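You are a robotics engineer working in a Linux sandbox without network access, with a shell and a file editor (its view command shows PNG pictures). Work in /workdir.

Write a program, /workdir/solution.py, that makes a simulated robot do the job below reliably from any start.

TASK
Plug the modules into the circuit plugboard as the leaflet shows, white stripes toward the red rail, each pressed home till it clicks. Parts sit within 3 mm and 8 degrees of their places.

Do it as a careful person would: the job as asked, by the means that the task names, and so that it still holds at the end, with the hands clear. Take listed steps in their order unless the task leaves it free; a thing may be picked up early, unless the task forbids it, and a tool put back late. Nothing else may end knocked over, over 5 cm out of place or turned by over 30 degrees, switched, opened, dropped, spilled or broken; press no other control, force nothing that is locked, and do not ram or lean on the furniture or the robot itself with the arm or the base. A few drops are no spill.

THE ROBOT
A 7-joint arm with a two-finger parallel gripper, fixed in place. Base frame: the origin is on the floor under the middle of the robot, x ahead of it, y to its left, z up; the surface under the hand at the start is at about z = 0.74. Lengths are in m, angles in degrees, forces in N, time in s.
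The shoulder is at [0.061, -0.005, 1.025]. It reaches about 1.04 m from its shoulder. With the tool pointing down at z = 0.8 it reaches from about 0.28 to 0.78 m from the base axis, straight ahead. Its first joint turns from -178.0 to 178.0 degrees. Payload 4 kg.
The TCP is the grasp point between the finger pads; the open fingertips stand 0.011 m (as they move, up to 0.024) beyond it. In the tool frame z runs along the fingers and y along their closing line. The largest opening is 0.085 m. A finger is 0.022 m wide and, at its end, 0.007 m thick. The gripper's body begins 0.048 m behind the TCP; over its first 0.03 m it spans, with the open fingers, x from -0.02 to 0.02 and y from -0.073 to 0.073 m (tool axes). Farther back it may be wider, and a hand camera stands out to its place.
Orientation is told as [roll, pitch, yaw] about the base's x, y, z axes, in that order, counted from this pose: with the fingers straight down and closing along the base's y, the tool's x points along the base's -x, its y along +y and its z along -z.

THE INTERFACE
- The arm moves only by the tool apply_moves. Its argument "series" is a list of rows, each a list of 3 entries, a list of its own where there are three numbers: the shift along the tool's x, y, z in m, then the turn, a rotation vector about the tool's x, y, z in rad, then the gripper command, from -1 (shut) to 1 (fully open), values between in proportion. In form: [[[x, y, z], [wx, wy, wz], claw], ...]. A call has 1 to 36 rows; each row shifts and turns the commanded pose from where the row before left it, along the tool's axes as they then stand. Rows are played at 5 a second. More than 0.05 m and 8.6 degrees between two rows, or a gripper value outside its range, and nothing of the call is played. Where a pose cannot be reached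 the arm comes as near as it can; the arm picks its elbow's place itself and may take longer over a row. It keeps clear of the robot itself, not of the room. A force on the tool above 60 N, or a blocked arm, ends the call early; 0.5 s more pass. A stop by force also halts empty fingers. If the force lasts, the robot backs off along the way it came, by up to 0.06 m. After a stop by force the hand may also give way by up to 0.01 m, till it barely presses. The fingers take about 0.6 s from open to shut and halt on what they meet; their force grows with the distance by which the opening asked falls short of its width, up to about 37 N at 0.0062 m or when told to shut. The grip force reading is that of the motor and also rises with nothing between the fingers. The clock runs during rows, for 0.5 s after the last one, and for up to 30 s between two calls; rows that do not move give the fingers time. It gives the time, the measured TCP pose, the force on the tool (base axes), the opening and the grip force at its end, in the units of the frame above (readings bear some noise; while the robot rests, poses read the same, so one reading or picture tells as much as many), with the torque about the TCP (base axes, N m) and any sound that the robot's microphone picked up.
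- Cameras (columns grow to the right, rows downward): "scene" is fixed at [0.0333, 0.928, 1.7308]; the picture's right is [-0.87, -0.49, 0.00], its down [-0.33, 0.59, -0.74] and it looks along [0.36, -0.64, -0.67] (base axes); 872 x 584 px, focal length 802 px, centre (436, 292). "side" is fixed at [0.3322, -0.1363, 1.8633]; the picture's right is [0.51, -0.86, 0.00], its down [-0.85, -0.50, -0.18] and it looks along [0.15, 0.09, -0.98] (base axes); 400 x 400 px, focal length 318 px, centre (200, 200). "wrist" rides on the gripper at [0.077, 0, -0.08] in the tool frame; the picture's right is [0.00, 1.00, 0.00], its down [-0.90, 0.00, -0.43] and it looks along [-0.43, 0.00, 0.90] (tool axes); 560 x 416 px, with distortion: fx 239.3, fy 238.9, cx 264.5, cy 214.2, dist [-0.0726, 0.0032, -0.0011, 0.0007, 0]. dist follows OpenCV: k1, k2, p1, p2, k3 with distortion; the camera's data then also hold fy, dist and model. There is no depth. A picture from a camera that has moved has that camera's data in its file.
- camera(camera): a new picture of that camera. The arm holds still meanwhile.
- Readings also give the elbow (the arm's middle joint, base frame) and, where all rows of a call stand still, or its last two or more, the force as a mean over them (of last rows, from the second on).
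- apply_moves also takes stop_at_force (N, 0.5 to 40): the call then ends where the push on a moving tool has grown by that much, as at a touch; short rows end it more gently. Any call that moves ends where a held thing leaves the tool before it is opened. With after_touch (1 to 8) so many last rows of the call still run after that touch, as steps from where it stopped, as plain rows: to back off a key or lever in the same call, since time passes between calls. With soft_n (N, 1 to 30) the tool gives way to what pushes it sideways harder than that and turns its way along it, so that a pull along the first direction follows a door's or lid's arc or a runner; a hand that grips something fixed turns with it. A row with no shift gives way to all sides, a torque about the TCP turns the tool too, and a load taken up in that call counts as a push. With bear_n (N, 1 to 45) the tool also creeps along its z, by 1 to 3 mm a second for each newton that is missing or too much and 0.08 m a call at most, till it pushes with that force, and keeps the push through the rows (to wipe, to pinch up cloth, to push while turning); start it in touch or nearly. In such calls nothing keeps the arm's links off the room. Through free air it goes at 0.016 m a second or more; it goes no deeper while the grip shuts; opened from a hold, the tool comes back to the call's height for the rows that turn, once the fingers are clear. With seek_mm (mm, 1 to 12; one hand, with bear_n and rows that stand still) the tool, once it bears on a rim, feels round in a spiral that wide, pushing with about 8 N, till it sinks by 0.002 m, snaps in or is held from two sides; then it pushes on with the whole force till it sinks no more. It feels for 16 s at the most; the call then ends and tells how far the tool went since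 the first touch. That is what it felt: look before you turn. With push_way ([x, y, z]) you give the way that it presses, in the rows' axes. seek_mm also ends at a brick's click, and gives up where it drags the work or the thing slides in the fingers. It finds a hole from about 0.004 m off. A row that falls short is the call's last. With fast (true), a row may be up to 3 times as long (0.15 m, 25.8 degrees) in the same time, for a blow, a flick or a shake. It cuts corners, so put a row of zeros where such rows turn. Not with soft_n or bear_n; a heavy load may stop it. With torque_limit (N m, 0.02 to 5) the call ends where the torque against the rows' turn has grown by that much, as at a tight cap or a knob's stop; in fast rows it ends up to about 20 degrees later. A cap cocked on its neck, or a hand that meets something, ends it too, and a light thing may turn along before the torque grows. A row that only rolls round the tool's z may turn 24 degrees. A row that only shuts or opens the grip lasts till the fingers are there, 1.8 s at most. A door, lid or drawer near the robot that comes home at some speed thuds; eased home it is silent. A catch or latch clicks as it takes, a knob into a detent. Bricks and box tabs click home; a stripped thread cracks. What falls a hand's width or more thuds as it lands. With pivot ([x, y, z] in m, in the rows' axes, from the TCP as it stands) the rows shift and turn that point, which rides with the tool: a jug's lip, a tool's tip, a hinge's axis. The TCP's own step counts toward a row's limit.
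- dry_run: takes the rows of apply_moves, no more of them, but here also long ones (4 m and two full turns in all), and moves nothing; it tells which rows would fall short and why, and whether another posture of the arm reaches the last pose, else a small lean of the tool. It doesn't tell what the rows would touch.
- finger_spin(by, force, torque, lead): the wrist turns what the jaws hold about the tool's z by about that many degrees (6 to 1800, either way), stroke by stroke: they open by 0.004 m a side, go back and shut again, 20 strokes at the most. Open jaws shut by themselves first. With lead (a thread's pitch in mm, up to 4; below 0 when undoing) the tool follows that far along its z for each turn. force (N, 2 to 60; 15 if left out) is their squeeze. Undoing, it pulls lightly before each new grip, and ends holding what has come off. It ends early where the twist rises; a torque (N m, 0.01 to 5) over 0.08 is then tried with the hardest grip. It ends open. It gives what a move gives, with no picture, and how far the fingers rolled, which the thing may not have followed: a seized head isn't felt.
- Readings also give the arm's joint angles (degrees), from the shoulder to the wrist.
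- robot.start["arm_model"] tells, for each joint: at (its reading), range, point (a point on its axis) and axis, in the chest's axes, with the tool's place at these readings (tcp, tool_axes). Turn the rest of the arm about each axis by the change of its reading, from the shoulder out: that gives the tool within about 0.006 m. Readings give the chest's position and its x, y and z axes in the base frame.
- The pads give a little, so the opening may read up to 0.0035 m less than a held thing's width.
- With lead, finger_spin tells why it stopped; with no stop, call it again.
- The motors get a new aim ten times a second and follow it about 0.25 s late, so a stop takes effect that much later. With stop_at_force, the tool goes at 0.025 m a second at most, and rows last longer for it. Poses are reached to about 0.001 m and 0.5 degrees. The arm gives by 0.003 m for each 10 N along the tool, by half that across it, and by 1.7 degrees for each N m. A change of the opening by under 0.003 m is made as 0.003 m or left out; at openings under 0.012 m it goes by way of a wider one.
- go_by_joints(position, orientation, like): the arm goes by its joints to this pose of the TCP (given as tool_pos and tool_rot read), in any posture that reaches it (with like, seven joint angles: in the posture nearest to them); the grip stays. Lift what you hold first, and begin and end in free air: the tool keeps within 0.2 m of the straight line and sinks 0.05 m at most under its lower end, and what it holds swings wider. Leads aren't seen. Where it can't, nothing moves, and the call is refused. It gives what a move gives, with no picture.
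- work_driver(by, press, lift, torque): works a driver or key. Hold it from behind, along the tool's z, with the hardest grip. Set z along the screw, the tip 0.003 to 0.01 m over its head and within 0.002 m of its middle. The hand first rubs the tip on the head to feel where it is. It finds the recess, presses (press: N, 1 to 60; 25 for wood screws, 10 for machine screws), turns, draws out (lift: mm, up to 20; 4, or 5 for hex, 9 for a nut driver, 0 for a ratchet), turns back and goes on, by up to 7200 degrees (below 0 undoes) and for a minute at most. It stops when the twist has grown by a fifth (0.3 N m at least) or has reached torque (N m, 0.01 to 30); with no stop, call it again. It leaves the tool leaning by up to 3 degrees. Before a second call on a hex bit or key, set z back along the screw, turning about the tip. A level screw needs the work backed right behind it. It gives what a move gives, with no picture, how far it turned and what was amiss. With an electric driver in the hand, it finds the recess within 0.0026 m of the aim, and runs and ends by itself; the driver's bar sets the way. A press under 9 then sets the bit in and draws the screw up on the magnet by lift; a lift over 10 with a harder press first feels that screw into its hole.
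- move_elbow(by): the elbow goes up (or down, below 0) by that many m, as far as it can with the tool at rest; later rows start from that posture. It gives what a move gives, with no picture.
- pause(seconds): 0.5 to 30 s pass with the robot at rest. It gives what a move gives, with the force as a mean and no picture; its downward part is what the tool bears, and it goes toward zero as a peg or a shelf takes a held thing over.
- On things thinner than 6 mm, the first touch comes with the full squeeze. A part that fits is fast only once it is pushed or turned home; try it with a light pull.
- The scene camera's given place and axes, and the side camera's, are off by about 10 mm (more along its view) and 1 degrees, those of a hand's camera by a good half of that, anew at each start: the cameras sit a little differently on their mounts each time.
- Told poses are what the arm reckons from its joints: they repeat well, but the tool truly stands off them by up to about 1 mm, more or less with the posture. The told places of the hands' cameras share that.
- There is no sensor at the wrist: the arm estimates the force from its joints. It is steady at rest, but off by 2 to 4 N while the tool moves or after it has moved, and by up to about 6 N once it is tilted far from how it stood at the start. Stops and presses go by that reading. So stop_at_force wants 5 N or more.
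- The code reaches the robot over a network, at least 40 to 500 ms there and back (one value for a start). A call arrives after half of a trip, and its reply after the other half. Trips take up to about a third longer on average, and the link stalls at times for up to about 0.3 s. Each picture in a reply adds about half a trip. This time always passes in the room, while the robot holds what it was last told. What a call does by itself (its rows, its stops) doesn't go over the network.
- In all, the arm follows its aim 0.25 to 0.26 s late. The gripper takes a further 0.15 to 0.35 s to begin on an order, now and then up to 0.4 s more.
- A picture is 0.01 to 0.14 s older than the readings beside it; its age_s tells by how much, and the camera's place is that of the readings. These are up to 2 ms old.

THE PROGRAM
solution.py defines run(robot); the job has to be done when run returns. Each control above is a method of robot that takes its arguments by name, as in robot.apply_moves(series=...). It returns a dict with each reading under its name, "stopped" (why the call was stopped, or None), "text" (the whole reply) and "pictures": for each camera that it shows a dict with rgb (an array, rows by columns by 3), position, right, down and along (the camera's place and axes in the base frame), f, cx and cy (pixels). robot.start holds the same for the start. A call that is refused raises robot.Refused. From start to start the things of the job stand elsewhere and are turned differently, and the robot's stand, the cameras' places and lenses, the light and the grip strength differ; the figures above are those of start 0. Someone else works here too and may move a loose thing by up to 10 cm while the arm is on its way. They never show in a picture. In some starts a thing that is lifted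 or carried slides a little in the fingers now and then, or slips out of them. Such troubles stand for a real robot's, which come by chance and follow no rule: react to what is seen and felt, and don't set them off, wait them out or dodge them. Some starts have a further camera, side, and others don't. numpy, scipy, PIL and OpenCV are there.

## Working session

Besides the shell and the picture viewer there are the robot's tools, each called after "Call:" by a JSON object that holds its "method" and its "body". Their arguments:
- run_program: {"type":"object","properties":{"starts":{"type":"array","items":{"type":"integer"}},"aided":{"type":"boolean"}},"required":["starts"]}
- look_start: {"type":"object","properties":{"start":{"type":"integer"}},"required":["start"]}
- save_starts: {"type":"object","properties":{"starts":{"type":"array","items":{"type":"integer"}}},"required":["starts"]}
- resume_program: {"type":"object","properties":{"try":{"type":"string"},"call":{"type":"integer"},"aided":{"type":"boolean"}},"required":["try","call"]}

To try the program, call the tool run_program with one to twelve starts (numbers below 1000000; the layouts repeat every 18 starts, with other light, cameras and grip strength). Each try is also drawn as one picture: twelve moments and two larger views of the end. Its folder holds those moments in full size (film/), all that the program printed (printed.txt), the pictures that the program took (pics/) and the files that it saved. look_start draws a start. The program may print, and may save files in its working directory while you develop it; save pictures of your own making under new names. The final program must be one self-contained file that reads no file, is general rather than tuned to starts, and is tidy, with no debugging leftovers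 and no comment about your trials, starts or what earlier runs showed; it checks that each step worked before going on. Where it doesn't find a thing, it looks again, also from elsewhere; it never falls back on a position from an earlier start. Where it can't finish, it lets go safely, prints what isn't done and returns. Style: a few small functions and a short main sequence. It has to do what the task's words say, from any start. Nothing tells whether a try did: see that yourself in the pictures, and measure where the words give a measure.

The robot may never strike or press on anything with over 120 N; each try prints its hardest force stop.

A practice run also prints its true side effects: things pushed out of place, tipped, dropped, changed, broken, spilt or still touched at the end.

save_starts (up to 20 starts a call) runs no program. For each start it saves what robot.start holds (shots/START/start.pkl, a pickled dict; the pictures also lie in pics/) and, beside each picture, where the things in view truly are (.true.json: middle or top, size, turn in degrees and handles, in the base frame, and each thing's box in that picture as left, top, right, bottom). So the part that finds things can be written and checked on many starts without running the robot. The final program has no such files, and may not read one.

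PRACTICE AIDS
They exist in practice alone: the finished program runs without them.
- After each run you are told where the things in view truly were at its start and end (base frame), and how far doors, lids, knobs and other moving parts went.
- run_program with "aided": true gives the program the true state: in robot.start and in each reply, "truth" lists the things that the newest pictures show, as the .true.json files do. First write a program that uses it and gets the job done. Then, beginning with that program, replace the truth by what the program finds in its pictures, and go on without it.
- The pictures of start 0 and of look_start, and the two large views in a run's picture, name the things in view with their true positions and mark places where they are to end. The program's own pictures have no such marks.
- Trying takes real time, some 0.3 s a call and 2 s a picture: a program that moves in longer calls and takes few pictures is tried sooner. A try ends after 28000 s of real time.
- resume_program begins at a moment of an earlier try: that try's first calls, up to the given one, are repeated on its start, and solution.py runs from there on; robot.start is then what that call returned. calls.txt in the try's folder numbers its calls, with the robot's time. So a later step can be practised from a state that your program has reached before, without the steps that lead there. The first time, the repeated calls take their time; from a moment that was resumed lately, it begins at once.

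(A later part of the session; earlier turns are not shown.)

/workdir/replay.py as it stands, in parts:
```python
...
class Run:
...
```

```bash
cd /workdir && cat src/p3_cam.py src/p4_scene.py
```

```text
# ---------------------------------------------------------------- pictures

CAMERA_IN_TOOL = pose(np.array([[0, -0.9025, -0.4308], [1, 0, 0], [0, -0.4308, 0.9025]]), (0.077, 0, -0.08))


class View:
    """A picture of the wrist camera. The mount corrects the camera's told place."""

    def __init__(self, picture, tool, opening, mount):
        self.rgb = np.asarray(picture["rgb"])[..., :3].astype(np.float32)
        axes = np.column_stack([picture["right"], picture["down"], picture["along"]])
        self.told = pose(Rotation.from_matrix(axes).as_matrix(), picture["position"])
        self.tool, self.opening, self.frame = tool, opening, self.told @ mount
        self.focal = np.array([picture["f"], picture.get("fy", picture["f"])])
        self.centre = np.array([picture["cx"], picture["cy"]]) - 0.5
        self.distortion = np.array(picture.get("dist", np.zeros(5)), float)

    @property
    def eye(self):
        return self.frame[:3, 3]

    def dots(self):
        return dark_dots(self)

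    def pixels(self, points):
        """Where points of the base frame appear; those far off the axis land outside the picture."""
        local = (points - self.eye) @ self.frame[:3, :3]
        depth = np.maximum(local[..., 2], 1e-3)
        x, y = np.clip(local[..., 0] / depth, -1.7, 1.7), np.clip(local[..., 1] / depth, -1.3, 1.3)
        k1, k2, p1, p2, k3 = self.distortion
        r2 = x * x + y * y
        gain = 1 + r2 * (k1 + r2 * (k2 + r2 * k3)) + 2 * (p1 * y + p2 * x)
        return np.stack([x * gain + p2 * r2, y * gain + p1 * r2], -1) * self.focal + self.centre

    def rays(self, pixels):
        matrix = np.array([[self.focal[0], 0, self.centre[0]], [0, self.focal[1], self.centre[1]], [0, 0, 1]])
        flat = cv2.undistortPoints(np.vstack([pixels, self.centre])[:, None], matrix, self.distortion)[:-1, 0]
        return np.column_stack([flat, np.ones(len(flat))]) @ self.frame[:3, :3].T

    def on_level(self, pixels, height):
        """The points at a height that the pixels show."""
        rays = self.rays(pixels)
        return self.eye + rays * (height - self.eye[2]) / np.minimum(rays[:, 2:], -1e-3)

    def unhidden(self, margin=3):
        """1 where the hand doesn't cover the picture, else 0."""
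        mask = np.ones(self.rgb.shape[:2], np.uint8)
        hand = (finger_boxes(self.opening) + Boxes(HAND_BODY.frames[:1], HAND_BODY.halves[:1])).at(self.tool)
        for frame, half in zip(hand.frames, hand.halves):
            outline = cv2.convexHull(np.int32(self.pixels(carry(frame, grid(*[(-1, 0, 1)] * 3) * half)).round()))
            cv2.fillConvexPoly(mask, outline, 0)
        return cv2.erode(mask, np.ones((2 * margin + 1,) * 2, np.uint8)).astype(np.float32)


def sample(image, pixels):
    """The image's values at the pixels, interpolated; 0 outside."""
    flat = np.asarray(pixels, np.float32).reshape(-1, 2)
    padded = np.concatenate([flat, np.zeros((-len(flat) % 512 + 512, 2), np.float32)]).reshape(-1, 512, 2)
    values = cv2.remap(image, padded, None, cv2.INTER_LINEAR)
    return values.reshape((-1,) + image.shape[2:])[:len(flat)].reshape(pixels.shape[:-1] + image.shape[2:])


# ---------------------------------------------------------------- the board

def slot_in_board(column, row):
    """The pose of a plugged-in module. The board's frame lies on its top, y towards the red rail."""
    return pose(position=((column - 2) * SLOT_PITCH, (1 - row) * SLOT_PITCH, BODY[2]))


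LEVEL_DOUBTS = np.array([0, -0.008, 0.008, -0.016, 0.016])
SOCKETS = np.array([slot_in_board(column, row)[:3, 3] + (0, side * PIN_PITCH / 2, -BODY[2])
                    for _, column, row in CIRCUIT for side in (1, -1)])


def dark_dots(view, paleness=0.55):
    """The pixels of small, round, dark spots on a light ground that is at least so pale."""
    grey = cv2.GaussianBlur(np.log(view.rgb.mean(2) + 5), (0, 0), 1.8)
    xx, yy, xy = [cv2.Sobel(grey, -1, *orders, scale=0.25) for orders in ((2, 0), (0, 2), (1, 1))]
    depth, stretch = (xx + yy) / 2, np.hypot((xx - yy) / 2, xy)
    ground = cv2.medianBlur(np.uint8(view.rgb), 15).astype(np.float32)
    plain = (ground.min(2) > paleness * ground.max(2)) & (ground.mean(2) > 70) & (view.unhidden() > 0)
    peaks = (depth == ndimage.maximum_filter(depth, 7)) & (depth > 0.02) & (stretch < 0.45 * depth) & plain
    y, x = np.array(np.nonzero(peaks[3:-3, 3:-3])) + 3

    def vertex(before, after):
        return (before - after) / (2 * (before + after - 2 * depth[y, x]) - 1e-9)

    return np.column_stack([x + vertex(depth[y, x - 1], depth[y, x + 1]), y + vertex(depth[y - 1, x], depth[y + 1, x])])


def rail_contrast(view, boards):
    """How red the red rail and how blue the blue rail look, if the board lay at these poses."""
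    rails = grid(np.linspace(-0.12, 0.12, 13), (0.096, -0.096), [0])
    colours = np.log(sample(view.rgb, view.pixels(carry(boards, rails))) + 10)
    return ((colours[..., 0] - colours[..., 2]) * np.sign(rails[:, 1])).mean(-1)


def guess_board(views):
    """The board's pose, to a cm or so, from the view in which most sockets line up; or None."""
    best, most = None, 12
    for view, height in itertools.product(views, BOARD_TOP + LEVEL_DOUBTS):
        spots = view.on_level(view.dots, height)
        spots = spots[np.linalg.norm(spots - view.eye, axis=1) < 0.45]
        tree = cKDTree(spots)
        pairs = tree.query_pairs(SLOT_PITCH * 1.05, output_type="ndarray")
        pairs = np.concatenate([pairs, pairs[:, ::-1]])
        pairs = pairs[np.linalg.norm(spots[pairs[:, 0]] - spots[pairs[:, 1]], axis=1) > SLOT_PITCH * 0.95]
        if not len(pairs):
            continue
        way = spots[pairs[:, 1]] - spots[pairs[:, 0]]
        frames = pose(turn(np.outer(np.arctan2(way[:, 1], way[:, 0]), UP)), spots[pairs[:, 0]])
        boards = (frames[:, None] @ pose(position=-SOCKETS[8:20])).reshape(-1, 4, 4)
        misses = tree.query(carry(boards, SOCKETS), distance_upper_bound=0.006)[0]
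        scores = np.maximum(1 - (misses / 0.006) ** 2, 0).sum(1)
        top = np.argsort(-scores)[:200]
        scores = scores[top] + 8 * rail_contrast(view, boards[top])
        if scores.max() > most:
            best, most = shifted(boards[top[scores.argmax()]], UP * (BOARD_TOP - height)), scores.max()
    return best


def matched_sockets(view, board, slack):
    """Sockets and the dark dots that show them, if the board may appear up to slack off its place."""
    sockets, best, most = carry(board, SOCKETS), (SOCKETS[:0], view.dots[:0]), 4
    for height in board[2, 3] + (LEVEL_DOUBTS if slack > 0.01 else np.zeros(1)):
        offsets = (view.on_level(view.dots, height)[None] - sockets[:, None])[..., :2]
        near = np.linalg.norm(sockets - view.eye, axis=1) < 0.38
        socket, dot = np.nonzero((np.linalg.norm(offsets, axis=-1) < slack) & near[:, None])
        offsets = offsets[socket, dot]
        agree = np.maximum(1 - ((offsets[:, None] - offsets) ** 2).sum(-1) / 0.004 ** 2, 0)
        if agree.sum(1).max(initial=0) > most:
            good, most = agree[agree.sum(1).argmax()] > 0, agree.sum(1).max()
            best = SOCKETS[socket[good]], view.dots[dot[good]]
    return best


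def adjust_board(views, board, mount=None, slacks=(0.03, 0.03, 0.005, 0.002)):
    """Fits the board's pose to the sockets in the views, and the camera's mount too if one is given.

    Returns the board, the mount and the number of sockets that fit.
    """
    def apply(change):
        if mount is None:
            return board @ flat_pose(*change[:2], 0, change[2]), None
        fitted = mount @ pose(turn(change[7:]), change[4:7])
        for view in views:
            view.frame = view.told @ fitted
        return board @ flat_pose(*change[:2], change[3], change[2]), fitted

    def errors(change):
        moved, _ = apply(change)
        misses = [(view.pixels(carry(moved, sockets)) - dots).ravel() for view, (sockets, dots) in zip(views, matches)]
        return np.concatenate(misses + [change * 20, [(moved[2, 3] - BOARD_TOP) * 500]])

    change = np.zeros(3 if mount is None else 10)
    for slack in slacks:
        moved, _ = apply(change)
        matches = [matched_sockets(view, moved, slack) for view in views]
        change = least_squares(errors, change, loss="soft_l1", f_scale=0.4, x_scale=0.01).x
    return *apply(change), sum(len(dots) for _, dots in matches)


def rechecked_board(views, board, plugged):
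    """The board's pose, unless the free sockets show it to lie some slots farther, or at a new place."""
    def support(frame):
        sockets = carry(frame, SOCKETS[2 * plugged:])[:, None]
        gaps = [np.linalg.norm(sockets - view.on_level(view.dots, frame[2, 3]), axis=-1) for view in views]
        return sum((gap < 0.003).any(1).sum() for gap in gaps)

    guess, shifts = guess_board(views), pose(position=grid(range(-3, 4), range(-1, 2), [0]) * SLOT_PITCH)
    rivals = [*board @ shifts] + ([] if guess is None else [*adjust_board(views, guess)[0] @ shifts])
    best = max(rivals, key=support)
    return adjust_board(views, best)[0] if support(best) > support(board) + 5 else board

# ---------------------------------------------------------------- the other things on the table

MAP_CELL = 0.002
MAP_X, MAP_Y = np.arange(0.26, 1.0, MAP_CELL), np.arange(-0.8, 0.95, MAP_CELL)
RIM, HOLDER = 0.011, 0.021

TABLE_BOXES = Boxes.spanning((0.15, 1.3, -1.0, 1.0, TABLE_Z - 0.1, TABLE_Z))
BOARD_BOXES = Boxes(pose(position=[(0, 0, -BOARD[2] / 2)]), BOARD[None] / 2)
TRAY_BOXES = Boxes.spanning(
    (-0.155, 0.155, -0.13, 0.13, 0, 0.005), (-0.125, 0.125, -0.095, 0.095, 0, HOLDER),
    (-0.155, -0.150, -0.13, 0.13, 0, RIM), (0.150, 0.155, -0.13, 0.13, 0, RIM),
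    (-0.155, 0.155, -0.13, -0.125, 0, RIM), (-0.155, 0.155, 0.125, 0.13, 0, RIM))
CORD_TRAY_BOXES = Boxes.spanning((0, 0.2, -0.155, 0.155, 0, RIM), (0.015, 0.2, -0.14, 0.14, 0, 0.018))
LEAFLET_BOXES = (Boxes.spanning((-0.002, 0.03, -0.212, 0.212, 0, 0.305)).at(pose(turn([0, np.radians(30), 0])))
                 + Boxes.spanning((0, 0.16, -0.212, 0.212, 0, 0.005)))


def board_white(views, board):
    """The colour of the board's blank parts, against which other colours are judged."""
    blank = carry(board, grid((np.arange(4) - 1.5) * SLOT_PITCH, np.linspace(-0.08, 0.08, 9), [0]))
    seen = [sample(view.rgb, view.pixels(blank))[sample(view.unhidden(), view.pixels(blank)) > 0.99] for view in views]
    return np.percentile(np.concatenate(seen), 60, axis=0).astype(np.float32)


def tones(view, white):
    """Per pixel: redness, blueness (both against green) and brightness, as logarithms; the board's are 0."""
    logs = np.log((cv2.GaussianBlur(view.rgb, (0, 0), 0.7) + 8) / (white + 8))
    return np.dstack([logs[..., 0] - logs[..., 1], logs[..., 2] - logs[..., 1], logs.max(2)])


def ramp(value, low, high):
    return np.clip((value - low) / (high - low), 0, 1).astype(np.float32)


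def level_map(views, images, height, board):
    """For each cell of the map, the least value that the views show at that height; 0 if the board hides it."""
    cells = np.stack([*np.meshgrid(MAP_X, MAP_Y), np.full((len(MAP_Y), len(MAP_X)), height)], -1)
    least = np.full(cells.shape[:2], np.inf, np.float32)
    for view, image in zip(views, images):
        seen = unit(view.eye - cells)[..., 2] > 0.68
        pixels = view.pixels(cells[seen])
        hidden = (sample(view.unhidden(), pixels) < 0.99) | BOARD_BOXES.at(board).grown(0.002).pierced(view.eye, cells[seen])
        least[seen] = np.minimum(least[seen], np.where(hidden, np.inf, sample(image, pixels)))
    return np.where(np.isfinite(least), least, 0).astype(np.float32)


def map_pixels(points):
    return (points[..., :2] - (MAP_X[0], MAP_Y[0])) / MAP_CELL


def blank_out(chart, frame, half):
    cv2.fillConvexPoly(chart, np.int32(map_pixels(carry(frame, np.array(
        [(-1, -1, 0), (-1, 1, 0), (1, 1, 0), (1, -1, 0)]) * (*half, 0)))), 0)


def climb(score, frames, shift, tilt, rounds, tries=24):
    """Improves each frame's score by random steps in its own axes that shrink round by round."""
    random, scores = np.random.default_rng(0), score(frames)
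    for size in np.geomspace(1, 0.15, rounds):
        steps = random.normal(size=(2, len(frames), tries, 3)) * size
        steps *= random.random(steps.shape) < 0.6
        trials = frames[:, None] @ pose(turn(steps[0] * tilt), steps[1] * shift)
        values = score(trials.reshape(-1, 4, 4)).reshape(len(frames), tries)
        best = trials[np.arange(len(frames)), values.argmax(1)]
        frames = np.where((values.max(1) > scores)[:, None, None], best, frames)
        scores = np.maximum(scores, values.max(1))
    return frames, scores


def find_outline(chart, corners, yaws):
    """Where on the table an outline (inside to the left of its run) best bounds a bright area, and how well."""
    corners = np.column_stack([corners, np.zeros(len(corners))])
    points = np.concatenate([np.linspace(a, b, 10)[1:-1] for a, b in zip(corners, corners[1:])])
    inward = np.repeat(np.cross(UP, unit(np.diff(corners, axis=0))), 8, 0)

    def contrast(blur):
        soft = cv2.GaussianBlur(chart, (0, 0), blur / MAP_CELL)
        return lambda frames: (sample(soft, map_pixels(carry(frames, points + inward * blur * 1.5)))
                               - sample(soft, map_pixels(carry(frames, points - inward * blur * 1.5)))).mean(-1)

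    coarse, places = contrast(0.008), grid(MAP_X[::6], MAP_Y[::6], [TABLE_Z])
    starts = [places[coarse(pose(turn(UP * yaw), places)).argmax()] for yaw in yaws]
    frames = pose(turn(np.outer(yaws, UP)), starts)
    frames, _ = climb(coarse, frames, (0.006, 0.006, 0), (0, 0, 0.04), 6)
    frames, scores = climb(contrast(0.002), frames, (0.003, 0.003, 0), (0, 0, 0.015), 10)
    return frames[scores.argmax()], scores.max()


def find_table_edges(views, white, board):
    """The y of the table's right and left edge: where the look of the clear strip before the board changes most."""
    strip = np.stack(np.broadcast_arrays(np.arange(0.3, 0.46, 0.01)[:, None], MAP_Y, TABLE_Z), -1)
    steps = []
    for view in views:
        pixels = view.pixels(strip)
        shade = sample(tones(view, white) * np.float32([3, 3, 1]), pixels)
        seen = (sample(view.unhidden(), pixels) > 0.99) & (unit(view.eye - strip)[..., 2] > 0.55)
        step = np.linalg.norm(np.roll(shade, 3, 1) - np.roll(shade, -3, 1), axis=-1)
        steps.append(np.ma.masked_where(~(np.roll(seen, 3, 1) & np.roll(seen, -3, 1)), np.minimum(step, 0.6)))
    profile = np.ma.median(np.ma.concatenate(steps), 0).filled(0)
    edges = []
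    for side in (-1, 1):
        outward = side * (MAP_Y - board[1, 3])
        merit = np.where(outward > 0.45, profile - 2 * np.maximum(outward - 0.55, 0), -1)
        edges.append(MAP_Y[merit.argmax()])
    return edges


def find_fixtures(views, white, board, edges):
    """The module trays' frames, and boxes for them, the cord trays, the leaflet and what lies beyond the edges."""
    shades = [tones(view, white) for view in views]
    wood = level_map(views, [ramp(shade[..., 0] - shade[..., 1], 0.2, 0.4) for shade in shades], TABLE_Z + RIM, board)
    wood[(MAP_Y < edges[0]) | (MAP_Y > edges[1])] = 0
    paper = level_map(views, [ramp(shade[..., 2], -0.9, -0.1) * ramp(shade[..., 0] - shade[..., 1], 0.3, 0.15)
                              for shade in shades], TABLE_Z + 0.004, board)
    paper[:, MAP_X < board[0, 3]] = 0
    paper = np.maximum.accumulate(cv2.morphologyEx(paper, cv2.MORPH_OPEN, np.ones((25, 1), np.uint8)), 1)
    facing = np.radians(np.arange(-20, 21, 5))
    leaflet, fit = find_outline(paper, [(0.05, 0.21), (0, 0.21), (0, -0.21), (0.05, -0.21)], facing)
    if fit < 0.15:
        raise Setback("the leaflet isn't found")
    trays, boxes = [], TABLE_BOXES + LEAFLET_BOXES.at(shifted(leaflet, -0.002 * leaflet[:3, 0]))
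    boxes += Boxes.spanning((0, 1.3, edges[0] - 0.3, edges[0], 0.6, 1.5), (0, 1.3, edges[1], edges[1] + 0.3, 0.6, 1.5))
    for _ in range(2):
        outline = np.array([(1, 1), (-1, 1), (-1, -1), (1, -1), (1, 1)]) * TRAY_BOXES.halves[0, :2]
        tray, fit = find_outline(wood, outline, np.radians(np.arange(-90, 90, 6)))
        if fit > 0.4:
            trays.append(tray)
            boxes += TRAY_BOXES.at(tray)
            blank_out(wood, tray, TRAY_BOXES.halves[0, :2] + 0.004)
    wood[:, MAP_X < leaflet[0, 3] - 0.1] = 0
    wood = cv2.morphologyEx(wood, cv2.MORPH_CLOSE, np.ones((1, 13), np.uint8))
    for _ in range(2):
        tray, fit = find_outline(wood, [(0.1, 0.155), (0, 0.155), (0, -0.155), (0.1, -0.155)], facing)
        if fit > 0.3:
            boxes += CORD_TRAY_BOXES.at(tray)
            blank_out(wood, tray, (0.25, 0.165))
    return trays, boxes


def find_holes(views, trays):
    """The poses that a module would have in each free pair of holes of the trays, either way round."""
    frames = []
    spots = [(view, view.on_level(dark_dots(view, paleness=0.2), TABLE_Z + HOLDER)) for view in views]
    spots = np.concatenate([points[unit(view.eye - points)[:, 2] > 0.75] for view, points in spots])
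    for tray in trays:
        points = spots[(abs(carry(np.linalg.inv(tray), spots))[:, :2] < TRAY_BOXES.halves[1, :2] - 0.01).all(1)]
        together = np.linalg.norm(points[:, None] - points, axis=-1) < 0.002
        first = (together.sum(1) >= 2) & (together.argmax(1) == np.arange(len(points))) if len(points) else []
        for a, b in itertools.permutations([points[group].mean(0) for group in together[first]], 2):
            way = np.sign((a - b) @ tray[:3, 0]) * tray[:3, 0]
            if np.linalg.norm(a - b - PIN_PITCH * way) < 0.0015:
                frames.append(pose(np.column_stack([np.cross(way, UP), way, UP]), (a + b) / 2 + BODY[2] * UP))
    return np.reshape(frames, (-1, 4, 4))


# ---------------------------------------------------------------- where to look from

def viewpoints(arm, target, obstacles):
    """Reachable, clear tool poses from which the camera sees a point from close by, with their drawbacks."""
    options = grid(range(0, 360, 30), (0, 20, 40), range(0, 360, 45), (14, 30), (0.15, 0.19, 0.24))
    yaw, pitch, bearing, slant, distance = options.T
    bearing, slant = np.radians(bearing), np.radians(slant)
    way = np.column_stack([np.sin(slant) * np.cos(bearing), np.sin(slant) * np.sin(bearing), np.cos(slant)])
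    tools = pitched_pose((0, 0, 0), yaw, pitch)
    cameras = tools @ CAMERA_IN_TOOL
    tools[:, :3, 3] = target + way * distance[:, None] - cameras[:, :3, 3]
    x, y, z = np.einsum("nij,ni->jn", cameras[:, :3, :3], -way)
    framed = (y > -0.55 * z) & (((abs(x) < 0.7 * z) & (y < 0.02 * z)) | ((abs(x) < 0.16 * z) & (y < 0.45 * z)))
    keep = np.nonzero(framed & arm.reaches(tools) & (tools[:, 2, 3] > TABLE_Z + 0.085))[0]
    keep = keep[clearance(tools[keep], hand_boxes(FULL_OPENING), obstacles) > 0.02]
    eyes = target + way[keep] * distance[keep, None]
    around = target + grid((-0.012, 0.012), (-0.012, 0.012), [0.006])
    hidden = np.array([obstacles.pierced(eye, around).mean() for eye in eyes])
    return tools[keep], way[keep], 8 * distance[keep] + 2 * hidden


def next_viewpoints(arm, target, obstacles, earlier):
    """The best few tool poses for a further look at a point, given the views of it so far."""
    tools, ways, cost = viewpoints(arm, target, obstacles)
    distance, angle = apart(tools, arm.aim)
    cost = cost + distance + angle / 250
    if earlier:
        likeness = (ways @ unit(np.array([view.eye for view in earlier]) - target).T).max(1)
        cost -= np.minimum(np.degrees(np.arccos(np.clip(likeness, -1, 1))), 48) / 30
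    return tools[np.argsort(cost)[:40:4]]
```

```bash
cd /workdir && cat src/p6_plan.py devlog.py; cat summ.py | head -80; cat t46.py replay.py
```

```text
# ---------------------------------------------------------------- choosing grips

SIDE_ROOM, HOVER = 0.0025, 0.035
REGRIP_COST, FIRM_HOLD, HOPELESS = 5.0, 3.0, 28.0


def module_boxes(kind):
    """The body, the pins and the part on top."""
    length, height = (0.0045, 0.020) if kind.endswith("lamp") else (0.013, 0.0146)
    return Boxes.spanning(np.outer(BODY, (-1, 1)).ravel(), (-0.002, 0.002, -0.0115, 0.0115, -BODY[2] - PIN_LENGTH, 0),
                          (-0.004, 0.004, -length, length, 0, height))


@dataclass
class Grips:
    """Tool poses in a module's frame, the widths gripped, and how poor a hold each gives."""
    poses: np.ndarray
    widths: np.ndarray
    flaws: np.ndarray

    def __getitem__(self, which):
        return Grips(self.poses[which], self.widths[which], self.flaws[which])


def rated_grips(poses):
    """Judges grips by how much of each pad bears on the module, how centrally, and how squarely."""
    closing, ticks = poses[:, :3, 1], grid(*[np.linspace(-0.9, 0.9, 10)] * 2)
    by_ends = np.int32(abs(closing[:, 1]) > abs(closing[:, 0]))
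    normal, across = np.eye(3)[by_ends, None], np.eye(3)[1 - by_ends, None]
    widths, flaws = np.round(2 * abs(closing) @ BODY / 0.002) * 0.002, 0
    face = (ticks[:, :1] * across + ticks[:, 1:] * UP) * BODY
    for side in (-1, 1):
        x, _, z = carry(np.linalg.inv(poses), face + side * normal * BODY).T
        padded = (ramp(abs(x), 0.012, 0.010) * ramp(z - fingertip(widths), 0.001, -0.001)).T + 1e-6
        area = padded.mean(1) * 4 * BODY[2] * (across[:, 0] @ BODY)
        off_centre = np.linalg.norm((face * padded[..., None]).sum(1), axis=1) / padded.sum(1)
        flaws = np.maximum(flaws, (0.00018 / area) ** 2 + (off_centre / 0.009) ** 2)
    skew = np.degrees(np.arccos(np.minimum(abs(closing).max(1), 1)))
    return Grips(poses, widths, flaws + np.where(skew > 0.1, FIRM_HOLD + skew / 4, 0))


@functools.cache
def square_grips():
    """Grips across the sides or the ends, from all round, at several depths and offsets (mm)."""
    options = grid((0, 1), (-1, 1), np.radians(range(0, 360, 10)), (-7.5, -6, -4, -2, 0, 2, 4, 7), (-8, -3, 0, 3, 8))
    axis, side, angle, depth, offset = options.T[..., None]
    closing, across = side * np.eye(3)[np.int32(axis[:, 0])], np.eye(3)[1 - np.int32(axis[:, 0])]
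    fingers = np.sin(angle) * across - np.cos(angle) * UP
    broad, tips = np.cross(closing, fingers), fingertip(2 * abs(closing) @ BODY)[:, None]
    grips = rated_grips(pose(np.stack([broad, closing, fingers], -1), (depth / 1000 - tips) * fingers + offset / 1000 * broad))
    return grips[grips.flaws < 14]


@functools.cache
def all_grips():
    """The square grips and many skewed ones, which reach into tight or far places."""
    random, square = np.random.default_rng(0), square_grips()
    poses = square.poses[random.choice(np.nonzero(square.flaws < 4)[0], 40000)]
    steps = random.normal(size=(2, len(poses), 3))
    poses = pose(turn(steps[0] * 0.15)) @ poses @ pose(position=steps[1] * (0.003, 0, 0.002))
    parts = [square] + [rated_grips(part) for part in np.split(poses, 10)]
    grips = Grips(*[np.concatenate(column) for column in zip(*[(part.poses, part.widths, part.flaws) for part in parts])])
    return grips[grips.flaws < 20]


def way_out(tools):
    """The direction in which open fingers leave a module: as nearly upward as the pads allow."""
    closing = tools[..., :3, 1]
    return unit(UP - closing * closing[..., 2:])


def grip_costs(arm, frame, grips, obstacles):
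    """For each grip on a module at a pose: how awkward it is to have the hand there (infinite: it can't be)."""
    tools = frame @ grips.poses
    lean = np.degrees(np.arccos(np.clip(-tools[:, 2, 2], -1, 1)))
    usable, costs = (lean < 63) & (abs(tools[:, 2, 1]) < 0.72), np.full(len(tools), np.inf)
    for rise in (0, HOVER):
        usable[usable] = arm.reaches(shifted(tools[usable], rise * way_out(tools[usable])))
    close = obstacles.near(frame[:3, 3], 0.14)
    for width in np.unique(grips.widths[usable]):
        which, opened = np.nonzero(usable & (grips.widths == width))[0], finger_boxes(width + 2 * SIDE_ROOM)
        gaps = clearance(tools[which], opened + finger_boxes(width), close, 0.008)
        for rise in (0.4 * HOVER, HOVER):
            slanting = (gaps > -0.002) & (abs(tools[which, 2, 1]) > 0.15)
            above = shifted(tools[which[slanting]], rise * way_out(tools[which[slanting]]))
            gaps[slanting] = np.minimum(gaps[slanting], clearance(above, opened, close, 0.008))
        which, gaps = which[gaps > -0.002], gaps[gaps > -0.002]
        room = clearance(tools[which], HAND_BODY, obstacles.near(frame[:3, 3], 0.42))
        cost = (lean[which] / 45) ** 2 + 8 * np.exp(-gaps / 0.0012) + 10 * np.exp(-np.maximum(room, 0) / 0.006)
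        costs[which] = np.where(room > 0.005, cost, np.inf)
    return costs


def resting_places(board, obstacles):
    """Poses in which to let go of a module on a clear spot before the board, and those in which it then rests.

    It is laid on a side, stood on an end, or tipped from upside down far enough to fall on its side.
    """
    spots = grid((0.44, 0.41, 0.38), board[1, 3] + np.arange(-0.3, 0.31, 0.05), [TABLE_Z + 0.004])
    room = np.minimum(-obstacles.depths(spots)[1:].max(0), 0.12)
    spot = spots[np.argmax(room - 0.1 * np.linalg.norm(spots - board[:3, 3], axis=1))] * (1, 1, 0)
    rests = [(0, 90, 0), (0, -90, 0), (90, 0, 0), (-90, 0, 0)]
    tips = turn(np.radians([rests + [(0, 122, 0), (0, -122, 0)], rests + rests[:2]]))
    rotations = (turn(np.outer(np.radians(range(0, 360, 30)), UP))[:, None] @ tips[:, None]).reshape(2, -1, 3, 3)
    return pose(rotations, spot + (TABLE_Z + abs(rotations[..., 2, :]) @ BODY)[..., None] * UP)


def upright(frame):
    return frame[2, 2] > 0.99


@dataclass
class Plan:
    """The cheapest way on from a grip: to the slot, or to a stop (table or tray holes) that offers a better grip."""

    arm: Arm
    slots: np.ndarray
    stops: np.ndarray
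    rests: np.ndarray
    obstacles: Boxes
    mishaps: list

    def costs(self, frame, grips):
        """For each grip, the cost of having the hand at a module's pose; it is higher where the hand has failed."""
        costs = grip_costs(self.arm, frame, grips, self.obstacles)
        for mishap in self.mishaps:
            distance, angle = apart(frame @ grips.poses, mishap)
            costs += 6 * np.exp(-(distance / 0.01) ** 2 - (angle / 20) ** 2)
        return costs

    def placing(self, frames, grips):
        """For each pose and grip, the cost of leaving the module there. Pins need a firm hold."""
        firmness = np.where(grips.flaws < FIRM_HOLD, grips.flaws, np.inf)
        return np.array([self.costs(frame, grips) + (firmness if upright(frame) else 0) for frame in frames])

    def stop_values(self):
        """For each stop, the cost of all that follows it."""
        grips = square_grips()
        taking = np.array([self.costs(frame, grips) for frame in self.rests]) + grips.flaws
        stopping, onward = self.placing(self.stops, grips), self.placing(self.slots, grips).min(0)
        for _ in range(3):
            values = REGRIP_COST + (taking + onward).min(1)
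            onward = np.minimum(onward, (stopping + values[:, None]).min(0))
        return values

    def choose(self, grips, taking):
        """The best grip, given the cost of taking each; and the pose to bring the module to."""
        best = np.argsort(taking + grips.flaws)[:min(np.isfinite(taking).sum(), 2500)]
        grips, taking = grips[best], (taking + grips.flaws)[best]
        costs = taking + self.placing(self.slots, grips)
        if costs.min(initial=np.inf) > taking.min(initial=np.inf) + REGRIP_COST + 2:
            costs = np.vstack([costs, taking + self.placing(self.stops, grips) + self.stop_values[:, None]])
        if not np.isfinite(costs).any():
            raise Setback("no grip leads to the slot")
        goal, grip = np.unravel_index(costs.argmin(), costs.shape)
        return grips[grip], np.concatenate([self.slots, self.stops])[goal]


# ======== development harness
import pickle, time, traceback
np.set_printoptions(suppress=True, precision=4, linewidth=200)
_LOG = open('log.txt', 'w'); _EV = []; _S = dict(n=0, pics=0, truth=[], t=0)
def _log(*a): print(*a, file=_LOG, flush=True)
_call = Arm.call
def _logged_call(self, control, **kw):
    _S['n'] += 1
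    if _S['t'] - _S.setdefault('t0', self.state['time_s']) > 2000: raise RuntimeError('ABORT: too long')
    try: r = _call(self, control, **kw)
    except Exception as e:
        _log('   !!', _S['n'], control, repr(e)[:300]); raise
    if control == 'camera':
        _S['pics'] += 1; _S['truth'] = r.get('truth', [])
        p = {k: v for k, v in r['pictures']['wrist'].items() if k != 'rgb'}
        _EV.append(('pic', _S['n'], _S['pics'], p, self.tool, self.state['finger_gap'], _S['truth']))
    elif control == 'dry_run':
        if 'would fall short' in r: _log('   ', _S['n'], 'dry', str(r['would fall short'])[:100])
    else:
        _S['t'] = r['time_s']
        o = {k: v for k, v in kw.items() if k not in ('series', 'push_way')}
        if o or r['stopped'] or r.get('heard') or self.shut or len(kw.get('series', '')) < 3:
            _log('   ', _S['n'], f"t{r['time_s']:.0f}", len(kw.get('series', '')), o, np.round(r['tool_pos'], 4), 'F', r['ft_force'], 'gap', r['finger_gap'], r['grip_force'],
                 (r['stopped'] or '')[:110], r.get('heard') or '', r.get('the tool went since the first touch', ''))
    return r
Arm.call = _logged_call
def _vs_truth(m):
    T = [t for t in _S['truth'] if t['name'] == m.kind + ' module']
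    F = m.frame; top = 0.010 if m.kind.endswith('lamp') else 0.003 if m.kind == 'link' else 0.004
    c = F[:3, 3] + F[:3, 2] * (top - 0.014) / 2; tilt = np.degrees(np.arccos(np.clip(F[2, 2], -1, 1))); yaw = np.degrees(np.arctan2(F[1, 0], F[0, 0]))
    s = f'{F[:3, 3].round(4)} yaw {yaw:.0f} tilt {tilt:.0f}'
    if T:
        t = min(T, key=lambda t: np.linalg.norm(c - t['centre'])); k = 360 if striped(m.kind) else 180
        s += f" ERR {((c - t['centre']) * 1000).round(1)} {(yaw - t['yaw'] + k / 2) % k - k / 2:.0f} {tilt - t['tilt']:.0f}"
    return s
def _wrap(name, before=None, after=None):
    f = globals()[name]
    def g(*a, **k):
        n0, p0, t0 = _S['n'], _S['pics'], time.process_time()
        pre = before(*a, **k) if before else None
        if isinstance(pre, str): _log(f'{name} call {n0}', pre)
        try: r = f(*a, **k)
        except Setback as e:
            if not hasattr(e, 'told'): _log(f'  SETBACK in {name} call {_S["n"]} pic {_S["pics"]}: {e} {_EVS[-6:]}')
            e.told = 1; pickle.dump(_EV, open('events.pkl', 'wb')); raise
        if after: _log(f'{name} calls {n0}-{_S["n"]} pics {p0 + 1}-{_S["pics"]} cpu {time.process_time() - t0:.1f}', after(r, pre, *a, **k))
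        return r
    globals()[name] = g
def _lean(T): return f'L{np.degrees(np.arccos(min(1, -T[2, 2]))):.0f}'
def _note(tag, b, m, *more):
    _EV.append((tag, _S['n'], _S['pics'], m.kind, m.frame.copy(), None if m.hold is None else m.hold.poses.copy(), b.board.copy(), b.mount, b.white, *more))
_ev = evidence; _EVS = []
def evidence(p, k, f):
    e = _ev(p, k, f); _EVS.append(round(float(e))); return e
def _evs():
    s = str(_EVS[-6:]); _EVS.clear(); return s
def _after_survey(r, pre, b):
    _EVS.clear(); _EV.append(('survey', _S['n'], _S['pics'], b.board, b.mount, b.white, b.fixtures.frames, b.fixtures.halves, b.holes, [(m.kind, m.frame) for m in b.loose]))
    return f'board {b.board[:3, 3]} {np.degrees(np.arctan2(b.board[1, 0], b.board[0, 0])):.1f} mount {b.mount[:3, 3]} boxes {len(b.fixtures.frames)} holes {len(b.holes) // 2} modules {len(b.loose)}/{14 - b.plugged}'
def _after_hand(r, pre, b, m):
    _note('hand', b, m, pre[0]); d = np.linalg.inv(pre[0]) @ np.eye(4); e = np.linalg.inv(m.hold.poses)
    return f'slid {((e[:3, 3] - d[:3, 3]) * 1000).round(1)} {apart(d, e)[1]:.1f} board moved {((b.board[:3, 3] - pre[1][:3, 3]) * 1000).round(1)} {_vs_truth(m)}'
_wrap('survey', None, _after_survey)
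_wrap('measure', None, lambda r, pre, b, m: (_note('measure', b, m), f'{m.kind} {_vs_truth(m)} ev {_evs()} off slot {((m.place - b.slot(b.plugged)[:3, 3]) * 1000).round(1)}')[1])
_wrap('measure_in_hand', lambda b, m: (m.hold.poses.copy(), b.board.copy()), _after_hand)
_wrap('take', lambda b, m, g: (_note('take', b, m, g.poses), f'w{g.widths:.3f} flaw {g.flaws:.1f} {_lean(m.frame @ g.poses)} at {(m.frame @ g.poses)[:3, 3]}')[1], lambda *a: 'ev ' + _evs())
_wrap('put', lambda b, m, g: f'goal {g[:3, 3]} tilt {np.degrees(np.arccos(min(1, g[2, 2]))):.0f} {_lean(g @ m.hold.poses)} tool {(g @ m.hold.poses)[:3, 3]}')
_wrap('plug_in', lambda b, m: f'======== step {b.plugged + 1} {m.kind} t={_S["t"]:.0f}')
_wrap('press_home', lambda b, m: 'PRESS')
_wrap('drag_out', lambda b, m, p: 'DRAG')
_wrap('free_hand', lambda b: 'FREE HAND')
_run = run
def run(robot):
    try: _run(robot)
    except Exception:
        _log(traceback.format_exc()); print(traceback.format_exc()[-400:])
    _log('end', _S['n'], 'calls', _S['pics'], 'pics', _S['t'], 's, cpu', round(time.process_time()))
    pickle.dump(_EV, open('events.pkl', 'wb'))
import sys,re,glob
# compact digest of a run's log: one line per step
for d in sys.argv[1:]:
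    print('##',d); line=''
    for l in open(d+'/log.txt'):
        l=l.rstrip()
        if l.startswith('plug_in'):
            if line: print(line)
            m=re.search(r'call (\d+) =+ step (\d+) (.*) t=(\d+)',l); line=f'{m[2]}.{m[3].split()[0]} c{m[1]} t{m[4]}:'
        elif l.startswith('measure calls'):
            m=re.search(r'tilt (\d+)(?: ERR \[(.*?)\] (\S+) (\S+))? ev \[(.*?)\] off slot \[(.*?)\]',l); ev=[int(x) for x in m[5].split(',')]
            off=[float(x) for x in m[6].split()]; err=max(abs(float(x)) for x in m[2].split()) if m[2] else 0
            line+=f' m{min(ev[-2:])}'+(f'(n{len(ev)//2+1})' if len(ev)>2 else '')+(f'(E{err:.1f})' if err>1.5 else '')+(f'(z{off[2]:.1f})' if abs(off[0])<5 and abs(off[1])<5 and off[2]>1 else '')
        elif l.startswith('take call '):
            m=re.search(r'w0.0(\d+) flaw (\S+) (L\d+)',l); line+=f' T{m[1]}'+(f'f{m[2]}' if float(m[2])>2.5 else '')+(m[3] if int(m[3][1:])>15 else '')
        elif l.startswith('take calls'):
            m=re.search(r'ev \[(.*?)\]',l)
            if m[1] and int(m[1].split(',')[-1])<40: line+=f'(ev{m[1]})'
        elif l.startswith('put call'):
            m=re.search(r'goal \[(.*?)\] tilt (\d+) (L\d+)',l); z=float(m[1].split()[2])
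            line+=' >'+('slot' if z>0.776 else 'tray' if m[2]=='0' else 'table'+m[2])+(m[3] if int(m[3][1:])>15 else '')
        elif l.startswith('measure_in_hand'):
            m=re.search(r'slid \[(.*?)\] (\S+)',l); s=[float(x) for x in m[1].split()]
            line+=' h'+(f'({s[0]:.0f},{s[2]:.0f},{float(m[2]):.0f}°)' if max(map(abs,s))>2.5 or float(m[2])>4 else '')
        elif 'seek_mm' in l: line+=' snap' if 'snap' in l else ' NOSNAP'
        elif l.startswith('drag_out'): line+=' DRAG'
        elif l.startswith('press_home'): line+=' PRESS'
        elif 'bear_n' in l and 'snap' in l: line+='+snap'
        elif 'SETBACK' in l or l.startswith(('survey','end','Trace','  File','ABORT')) or 'Error' in l or '!!' in l:
            if line: print(line)
            line=''; print('  '+re.sub(r' mount \[.*?\]','',l)[:170])
    if line: print(line)
from replay import *
import sys
def sheet(items,name='v/a.png',cols=3):
    ims=[cv2.cvtColor(np.uint8(Run(r).view(k).rgb),cv2.COLOR_RGB2BGR) for r,k in items]
    for im,(r,k) in zip(ims,items): cv2.putText(im,f'{r} {k}',(5,20),0,0.6,(0,0,255),2)
    while len(ims)%cols: ims.append(np.zeros_like(ims[0]))
    cv2.imwrite(name,np.vstack([np.hstack(ims[i:i+cols]) for i in range(0,len(ims),cols)]))
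if __name__=='__main__':
    a=sys.argv[1:]; items=[]
    for x in a:
        if '_' in x: r=x
        else: items.append((r,int(x)))
    sheet(items)
import pickle, glob, numpy as np, cv2
from PIL import Image
import lib as L
class Run:
    def __init__(s, name):
        s.dir=f'runs/{name}'; s.ev=pickle.load(open(s.dir+'/events.pkl','rb'))
        s.pics={e[2]:e for e in s.ev if e[0]=='pic'}
        s.files=sorted(glob.glob(s.dir+'/pics/*_wrist.png'))
        s.files=s.files[len(s.files)-len(s.pics):]
        s.surveys=[e for e in s.ev if e[0]=='survey']
    def view(s,k,mount=None):
        e=s.pics[k]; p=dict(e[3]); p['rgb']=np.array(Image.open(s.files[k-1]).convert('RGB'))
        return L.View(p,e[4],e[5],s.surveys[0][4] if mount is None else mount)
    def solids(s):
        e=s.surveys[0]; return L.Boxes(e[6],e[7])+L.BOARD_BOXES.at(e[3])
    def truth(s,k,m_kind,place):
        T=[t for t in s.pics[k][6] if t['name']==m_kind+' module']
        return min(T,key=lambda t:np.linalg.norm(place-t['centre'])) if T else None
def crop(v,c,r=0.045,size=200):
    p=v.pixels(np.array(c,float));d=np.linalg.norm(np.array(c)-v.eye);h=r/d*v.focal[0]*1.1;s=size/2/h
    M=np.array([[s,0,size/2-s*p[0]],[0,s,size/2-s*p[1]]])
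    return np.uint8(cv2.warpAffine(v.rgb,M,(size,size),flags=cv2.INTER_CUBIC).clip(0,255))[...,::-1].copy()
```

View /workdir/runs/021_start56/film.png

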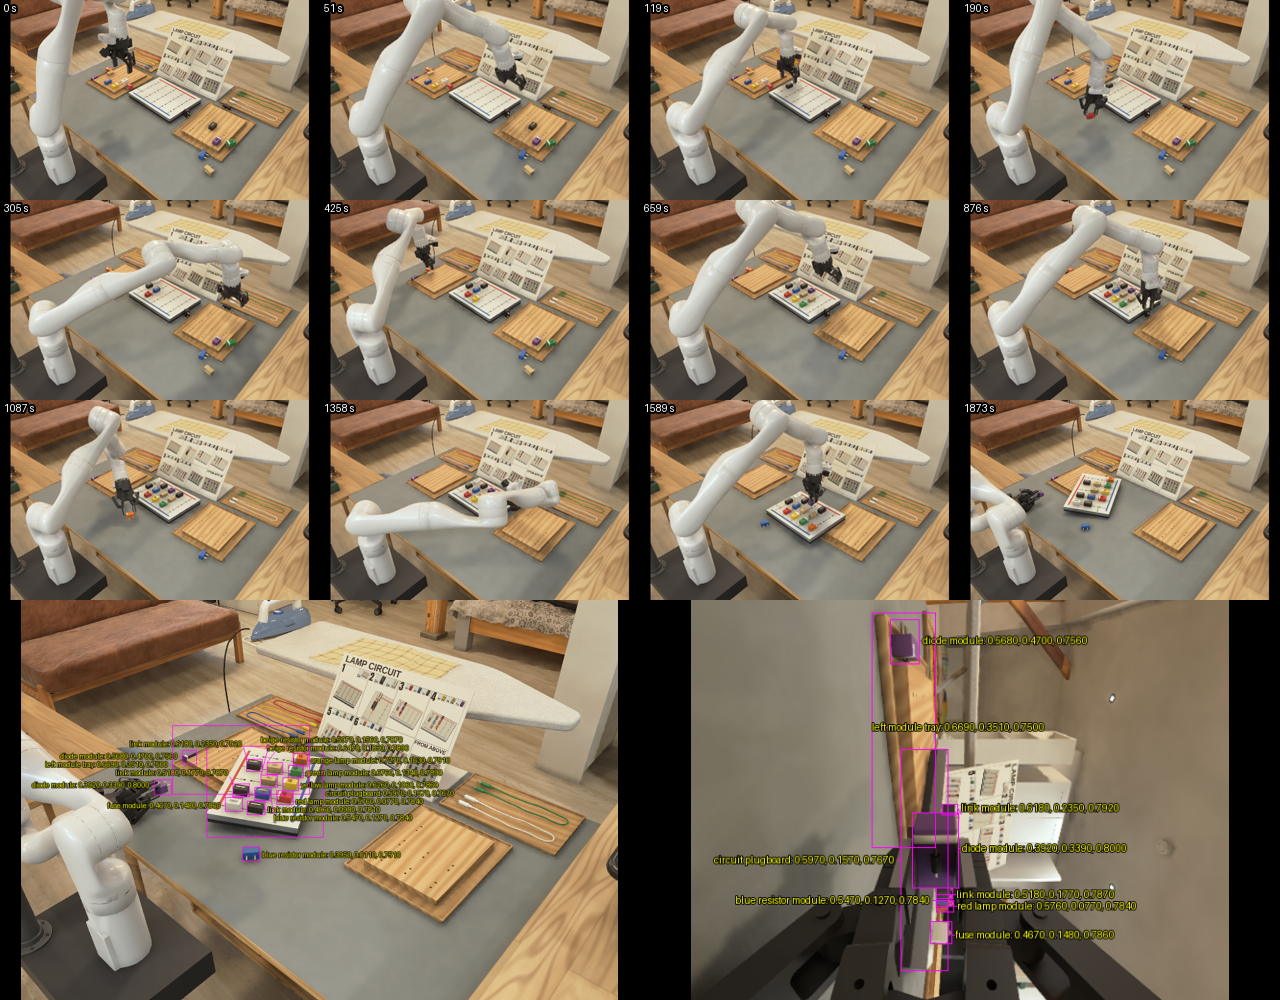

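```bash
cd /workdir && cat lib.py | head -20; cat > t49.py <<'E'
from replay import *
import sys
R=Run(sys.argv[1])
last=None
for e in R.ev:
    if e[0]=='pic':
        t=[t for t in e[6] if t['name']=='circuit plugboard']
        if t: last=(np.round(t[0]['centre'],4),t[0]['yaw'])
    elif e[0]=='survey':
        print('survey',e[1],e[2],e[3][:3,3].round(4),round(np.degrees(np.arctan2(e[3][1,0],e[3][0,0])),1),'TRUE',last)
    elif e[0] in('measure','hand') and e[1]>int(sys.argv[2]):
        B=e[6]; print('  ',e[0],e[1],e[2],e[3],B[:3,3].round(4),round(np.degrees(np.arctan2(B[1,0],B[0,0])),1),'TRUE',last)
E
python3 t49.py 021_start56 560
```

```text
"""Plugs the modules of the lamp circuit into the plugboard, in the leaflet's order.

The wrist camera is calibrated on the board's sockets; then board, trays, leaflet and modules are
located. Each module is measured from close by, turned upright (by way of the table where one
grip won't do), measured again in the hand, felt into its sockets and pressed till it clicks.
"""
import functools
import itertools
from dataclasses import dataclass, field

import cv2
import numpy as np
from scipy import ndimage
from scipy.optimize import least_squares
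from scipy.spatial import cKDTree
from scipy.spatial.transform import Rotation

# The leaflet's steps as (kind, column, row): columns count from the battery, rows from the red rail.
CIRCUIT = [
    ("link", 0, 1), ("fuse", 0, 0),
survey 45 15 [0.6835 0.0237 0.7693] -94.7 TRUE (array([0.683, 0.024, 0.755]), -95.0)
survey 387 94 [0.6793 0.0231 0.7693] -95.2 TRUE (array([0.679, 0.023, 0.755]), -95.0)
survey 427 107 [0.6789 0.0227 0.7693] -95.2 TRUE (array([0.679, 0.023, 0.755]), -95.0)
survey 467 120 [0.679  0.023  0.7693] -95.2 TRUE (array([0.679, 0.023, 0.755]), -95.0)
survey 498 130 [0.6791 0.0232 0.7693] -95.2 TRUE (array([0.679, 0.023, 0.755]), -95.0)
   measure 565 145 link [0.6796 0.0231 0.7693] -95.3 TRUE (array([0.679, 0.023, 0.755]), -95.0)
   measure 571 147 orange lamp [0.6796 0.0231 0.7693] -95.3 TRUE (array([0.679, 0.023, 0.755]), -95.0)
   measure 590 150 orange lamp [0.6796 0.0231 0.7693] -95.3 TRUE (array([0.679, 0.023, 0.755]), -95.0)
   measure 609 153 orange lamp [0.6796 0.0231 0.7693] -95.3 TRUE (array([0.679, 0.023, 0.755]), -95.0)
   hand 618 155 orange lamp [0.6796 0.0231 0.7693] -95.3 TRUE (array([0.679, 0.023, 0.755]), -95.0)
   hand 622 156 orange lamp [0.6796 0.0231 0.7693] -95.3 TRUE (array([0.679, 0.023, 0.755]), -95.0)
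   measure 630 158 orange lamp [0.6791 0.0229 0.7693] -95.3 TRUE (array([0.679, 0.023, 0.755]), -95.0)
   measure 642 160 orange lamp [0.6791 0.0229 0.7693] -95.3 TRUE (array([0.679, 0.023, 0.755]), -95.0)
   measure 648 162 blue resistor [0.6791 0.0229 0.7693] -95.3 TRUE (array([0.679, 0.023, 0.755]), -95.0)
survey 689 173 [0.6547 0.0321 0.7693] -95.2 TRUE (array([0.679, 0.023, 0.755]), -95.0)
   measure 695 175 blue resistor [0.6547 0.0321 0.7693] -95.2 TRUE (array([0.679, 0.023, 0.755]), -95.0)
   measure 713 178 blue resistor [0.6547 0.0321 0.7693] -95.2 TRUE (array([0.679, 0.023, 0.755]), -95.0)
   hand 722 180 blue resistor [0.6547 0.0321 0.7693] -95.2 TRUE (array([0.679, 0.023, 0.755]), -95.0)
   hand 726 181 blue resistor [0.6547 0.0321 0.7693] -95.2 TRUE (array([0.679, 0.023, 0.755]), -95.0)
   hand 730 182 blue resistor [0.6547 0.0321 0.7693] -95.2 TRUE (array([0.679, 0.023, 0.755]), -95.0)
   hand 734 183 blue resistor [0.6547 0.0321 0.7693] -95.2 TRUE (array([0.679, 0.023, 0.755]), -95.0)
   hand 738 184 blue resistor [0.6547 0.0321 0.7693] -95.2 TRUE (array([0.679, 0.023, 0.755]), -95.0)
   hand 742 185 blue resistor [0.6547 0.0321 0.7693] -95.2 TRUE (array([0.679, 0.023, 0.755]), -95.0)
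   hand 746 186 blue resistor [0.6547 0.0321 0.7693] -95.2 TRUE (array([0.679, 0.023, 0.755]), -95.0)
   hand 750 187 blue resistor [0.6547 0.0321 0.7693] -95.2 TRUE (array([0.679, 0.023, 0.755]), -95.0)
   hand 754 188 blue resistor [0.6547 0.0321 0.7693] -95.2 TRUE (array([0.679, 0.023, 0.755]), -95.0)
   hand 758 189 blue resistor [0.6547 0.0321 0.7693] -95.2 TRUE (array([0.678, 0.023, 0.755]), -96.0)
survey 795 199 [0.6129 0.2107 0.7693] -95.2 TRUE (array([0.678, 0.023, 0.755]), -96.0)
   measure 801 201 blue resistor [0.6129 0.2107 0.7693] -95.2 TRUE (array([0.678, 0.023, 0.755]), -96.0)
   hand 810 203 blue resistor [0.6129 0.2107 0.7693] -95.2 TRUE (array([0.597, 0.04 , 0.782]), -95.0)
   hand 814 204 blue resistor [0.6129 0.2107 0.7693] -95.2 TRUE (array([0.595, 0.046, 0.755]), -95.0)
   measure 822 206 blue resistor [0.6129 0.2107 0.7693] -95.2 TRUE (array([0.595, 0.046, 0.755]), -95.0)
   hand 831 208 blue resistor [0.6129 0.2107 0.7693] -95.2 TRUE (array([0.597, 0.041, 0.777]), -95.0)
   hand 835 209 blue resistor [0.6129 0.2107 0.7693] -95.2 TRUE (array([0.6  , 0.036, 0.755]), -96.0)
   hand 839 210 blue resistor [0.6129 0.2107 0.7693] -95.2 TRUE (array([0.6  , 0.036, 0.755]), -96.0)
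   measure 850 212 blue resistor [0.6129 0.2107 0.7693] -95.2 TRUE (array([0.6  , 0.036, 0.755]), -96.0)
survey 890 225 [0.5717 0.0385 0.7693] -95.0 TRUE (array([0.6  , 0.036, 0.755]), -96.0)
   measure 896 227 diode [0.5717 0.0385 0.7693] -95.0 TRUE (array([0.6  , 0.036, 0.755]), -96.0)
   hand 905 229 diode [0.5717 0.0385 0.7693] -95.0 TRUE (array([ 0.57 , -0.079,  0.766]), -96.0)
   hand 909 230 diode [0.5717 0.0385 0.7693] -95.0 TRUE (array([ 0.57 , -0.079,  0.766]), -96.0)
   hand 913 231 diode [0.5717 0.0385 0.7693] -95.0 TRUE (array([ 0.571, -0.078,  0.777]), -95.0)
   hand 917 232 diode [0.5717 0.0385 0.7693] -95.0 TRUE (array([ 0.565, -0.077,  0.766]), -95.0)
   hand 921 233 diode [0.5717 0.0385 0.7693] -95.0 TRUE (array([ 0.567, -0.077,  0.777]), -95.0)
   hand 924 234 diode [0.5717 0.0385 0.7693] -95.0 TRUE (array([0.597, 0.157, 0.767]), 30.0)
   hand 927 235 diode [0.5717 0.0385 0.7693] -95.0 TRUE (array([0.597, 0.157, 0.767]), 30.0)
   hand 931 236 diode [0.5717 0.0385 0.7693] -95.0 TRUE (array([0.597, 0.157, 0.767]), 30.0)
   measure 939 238 diode [0.5717 0.0385 0.7693] -95.0 TRUE (array([0.597, 0.157, 0.767]), 30.0)
   hand 948 240 diode [0.5717 0.0385 0.7693] -95.0 TRUE (array([0.597, 0.157, 0.767]), 30.0)
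   hand 952 241 diode [0.5717 0.0385 0.7693] -95.0 TRUE (array([0.597, 0.157, 0.767]), 30.0)
   hand 956 242 diode [0.5717 0.0385 0.7693] -95.0 TRUE (array([0.597, 0.157, 0.767]), 30.0)
   hand 960 243 diode [0.5717 0.0385 0.7693] -95.0 TRUE (array([0.597, 0.157, 0.767]), 30.0)
   hand 964 244 diode [0.5717 0.0385 0.7693] -95.0 TRUE (array([0.597, 0.157, 0.767]), 30.0)
   hand 968 245 diode [0.5717 0.0385 0.7693] -95.0 TRUE (array([0.597, 0.157, 0.767]), 30.0)
   hand 972 246 diode [0.5717 0.0385 0.7693] -95.0 TRUE (array([0.597, 0.157, 0.767]), 30.0)
   hand 976 247 diode [0.5717 0.0385 0.7693] -95.0 TRUE (array([0.597, 0.157, 0.767]), 30.0)
   hand 980 248 diode [0.5717 0.0385 0.7693] -95.0 TRUE (array([0.597, 0.157, 0.767]), 30.0)
   hand 984 249 diode [0.5717 0.0385 0.7693] -95.0 TRUE (array([0.597, 0.157, 0.767]), 30.0)
```

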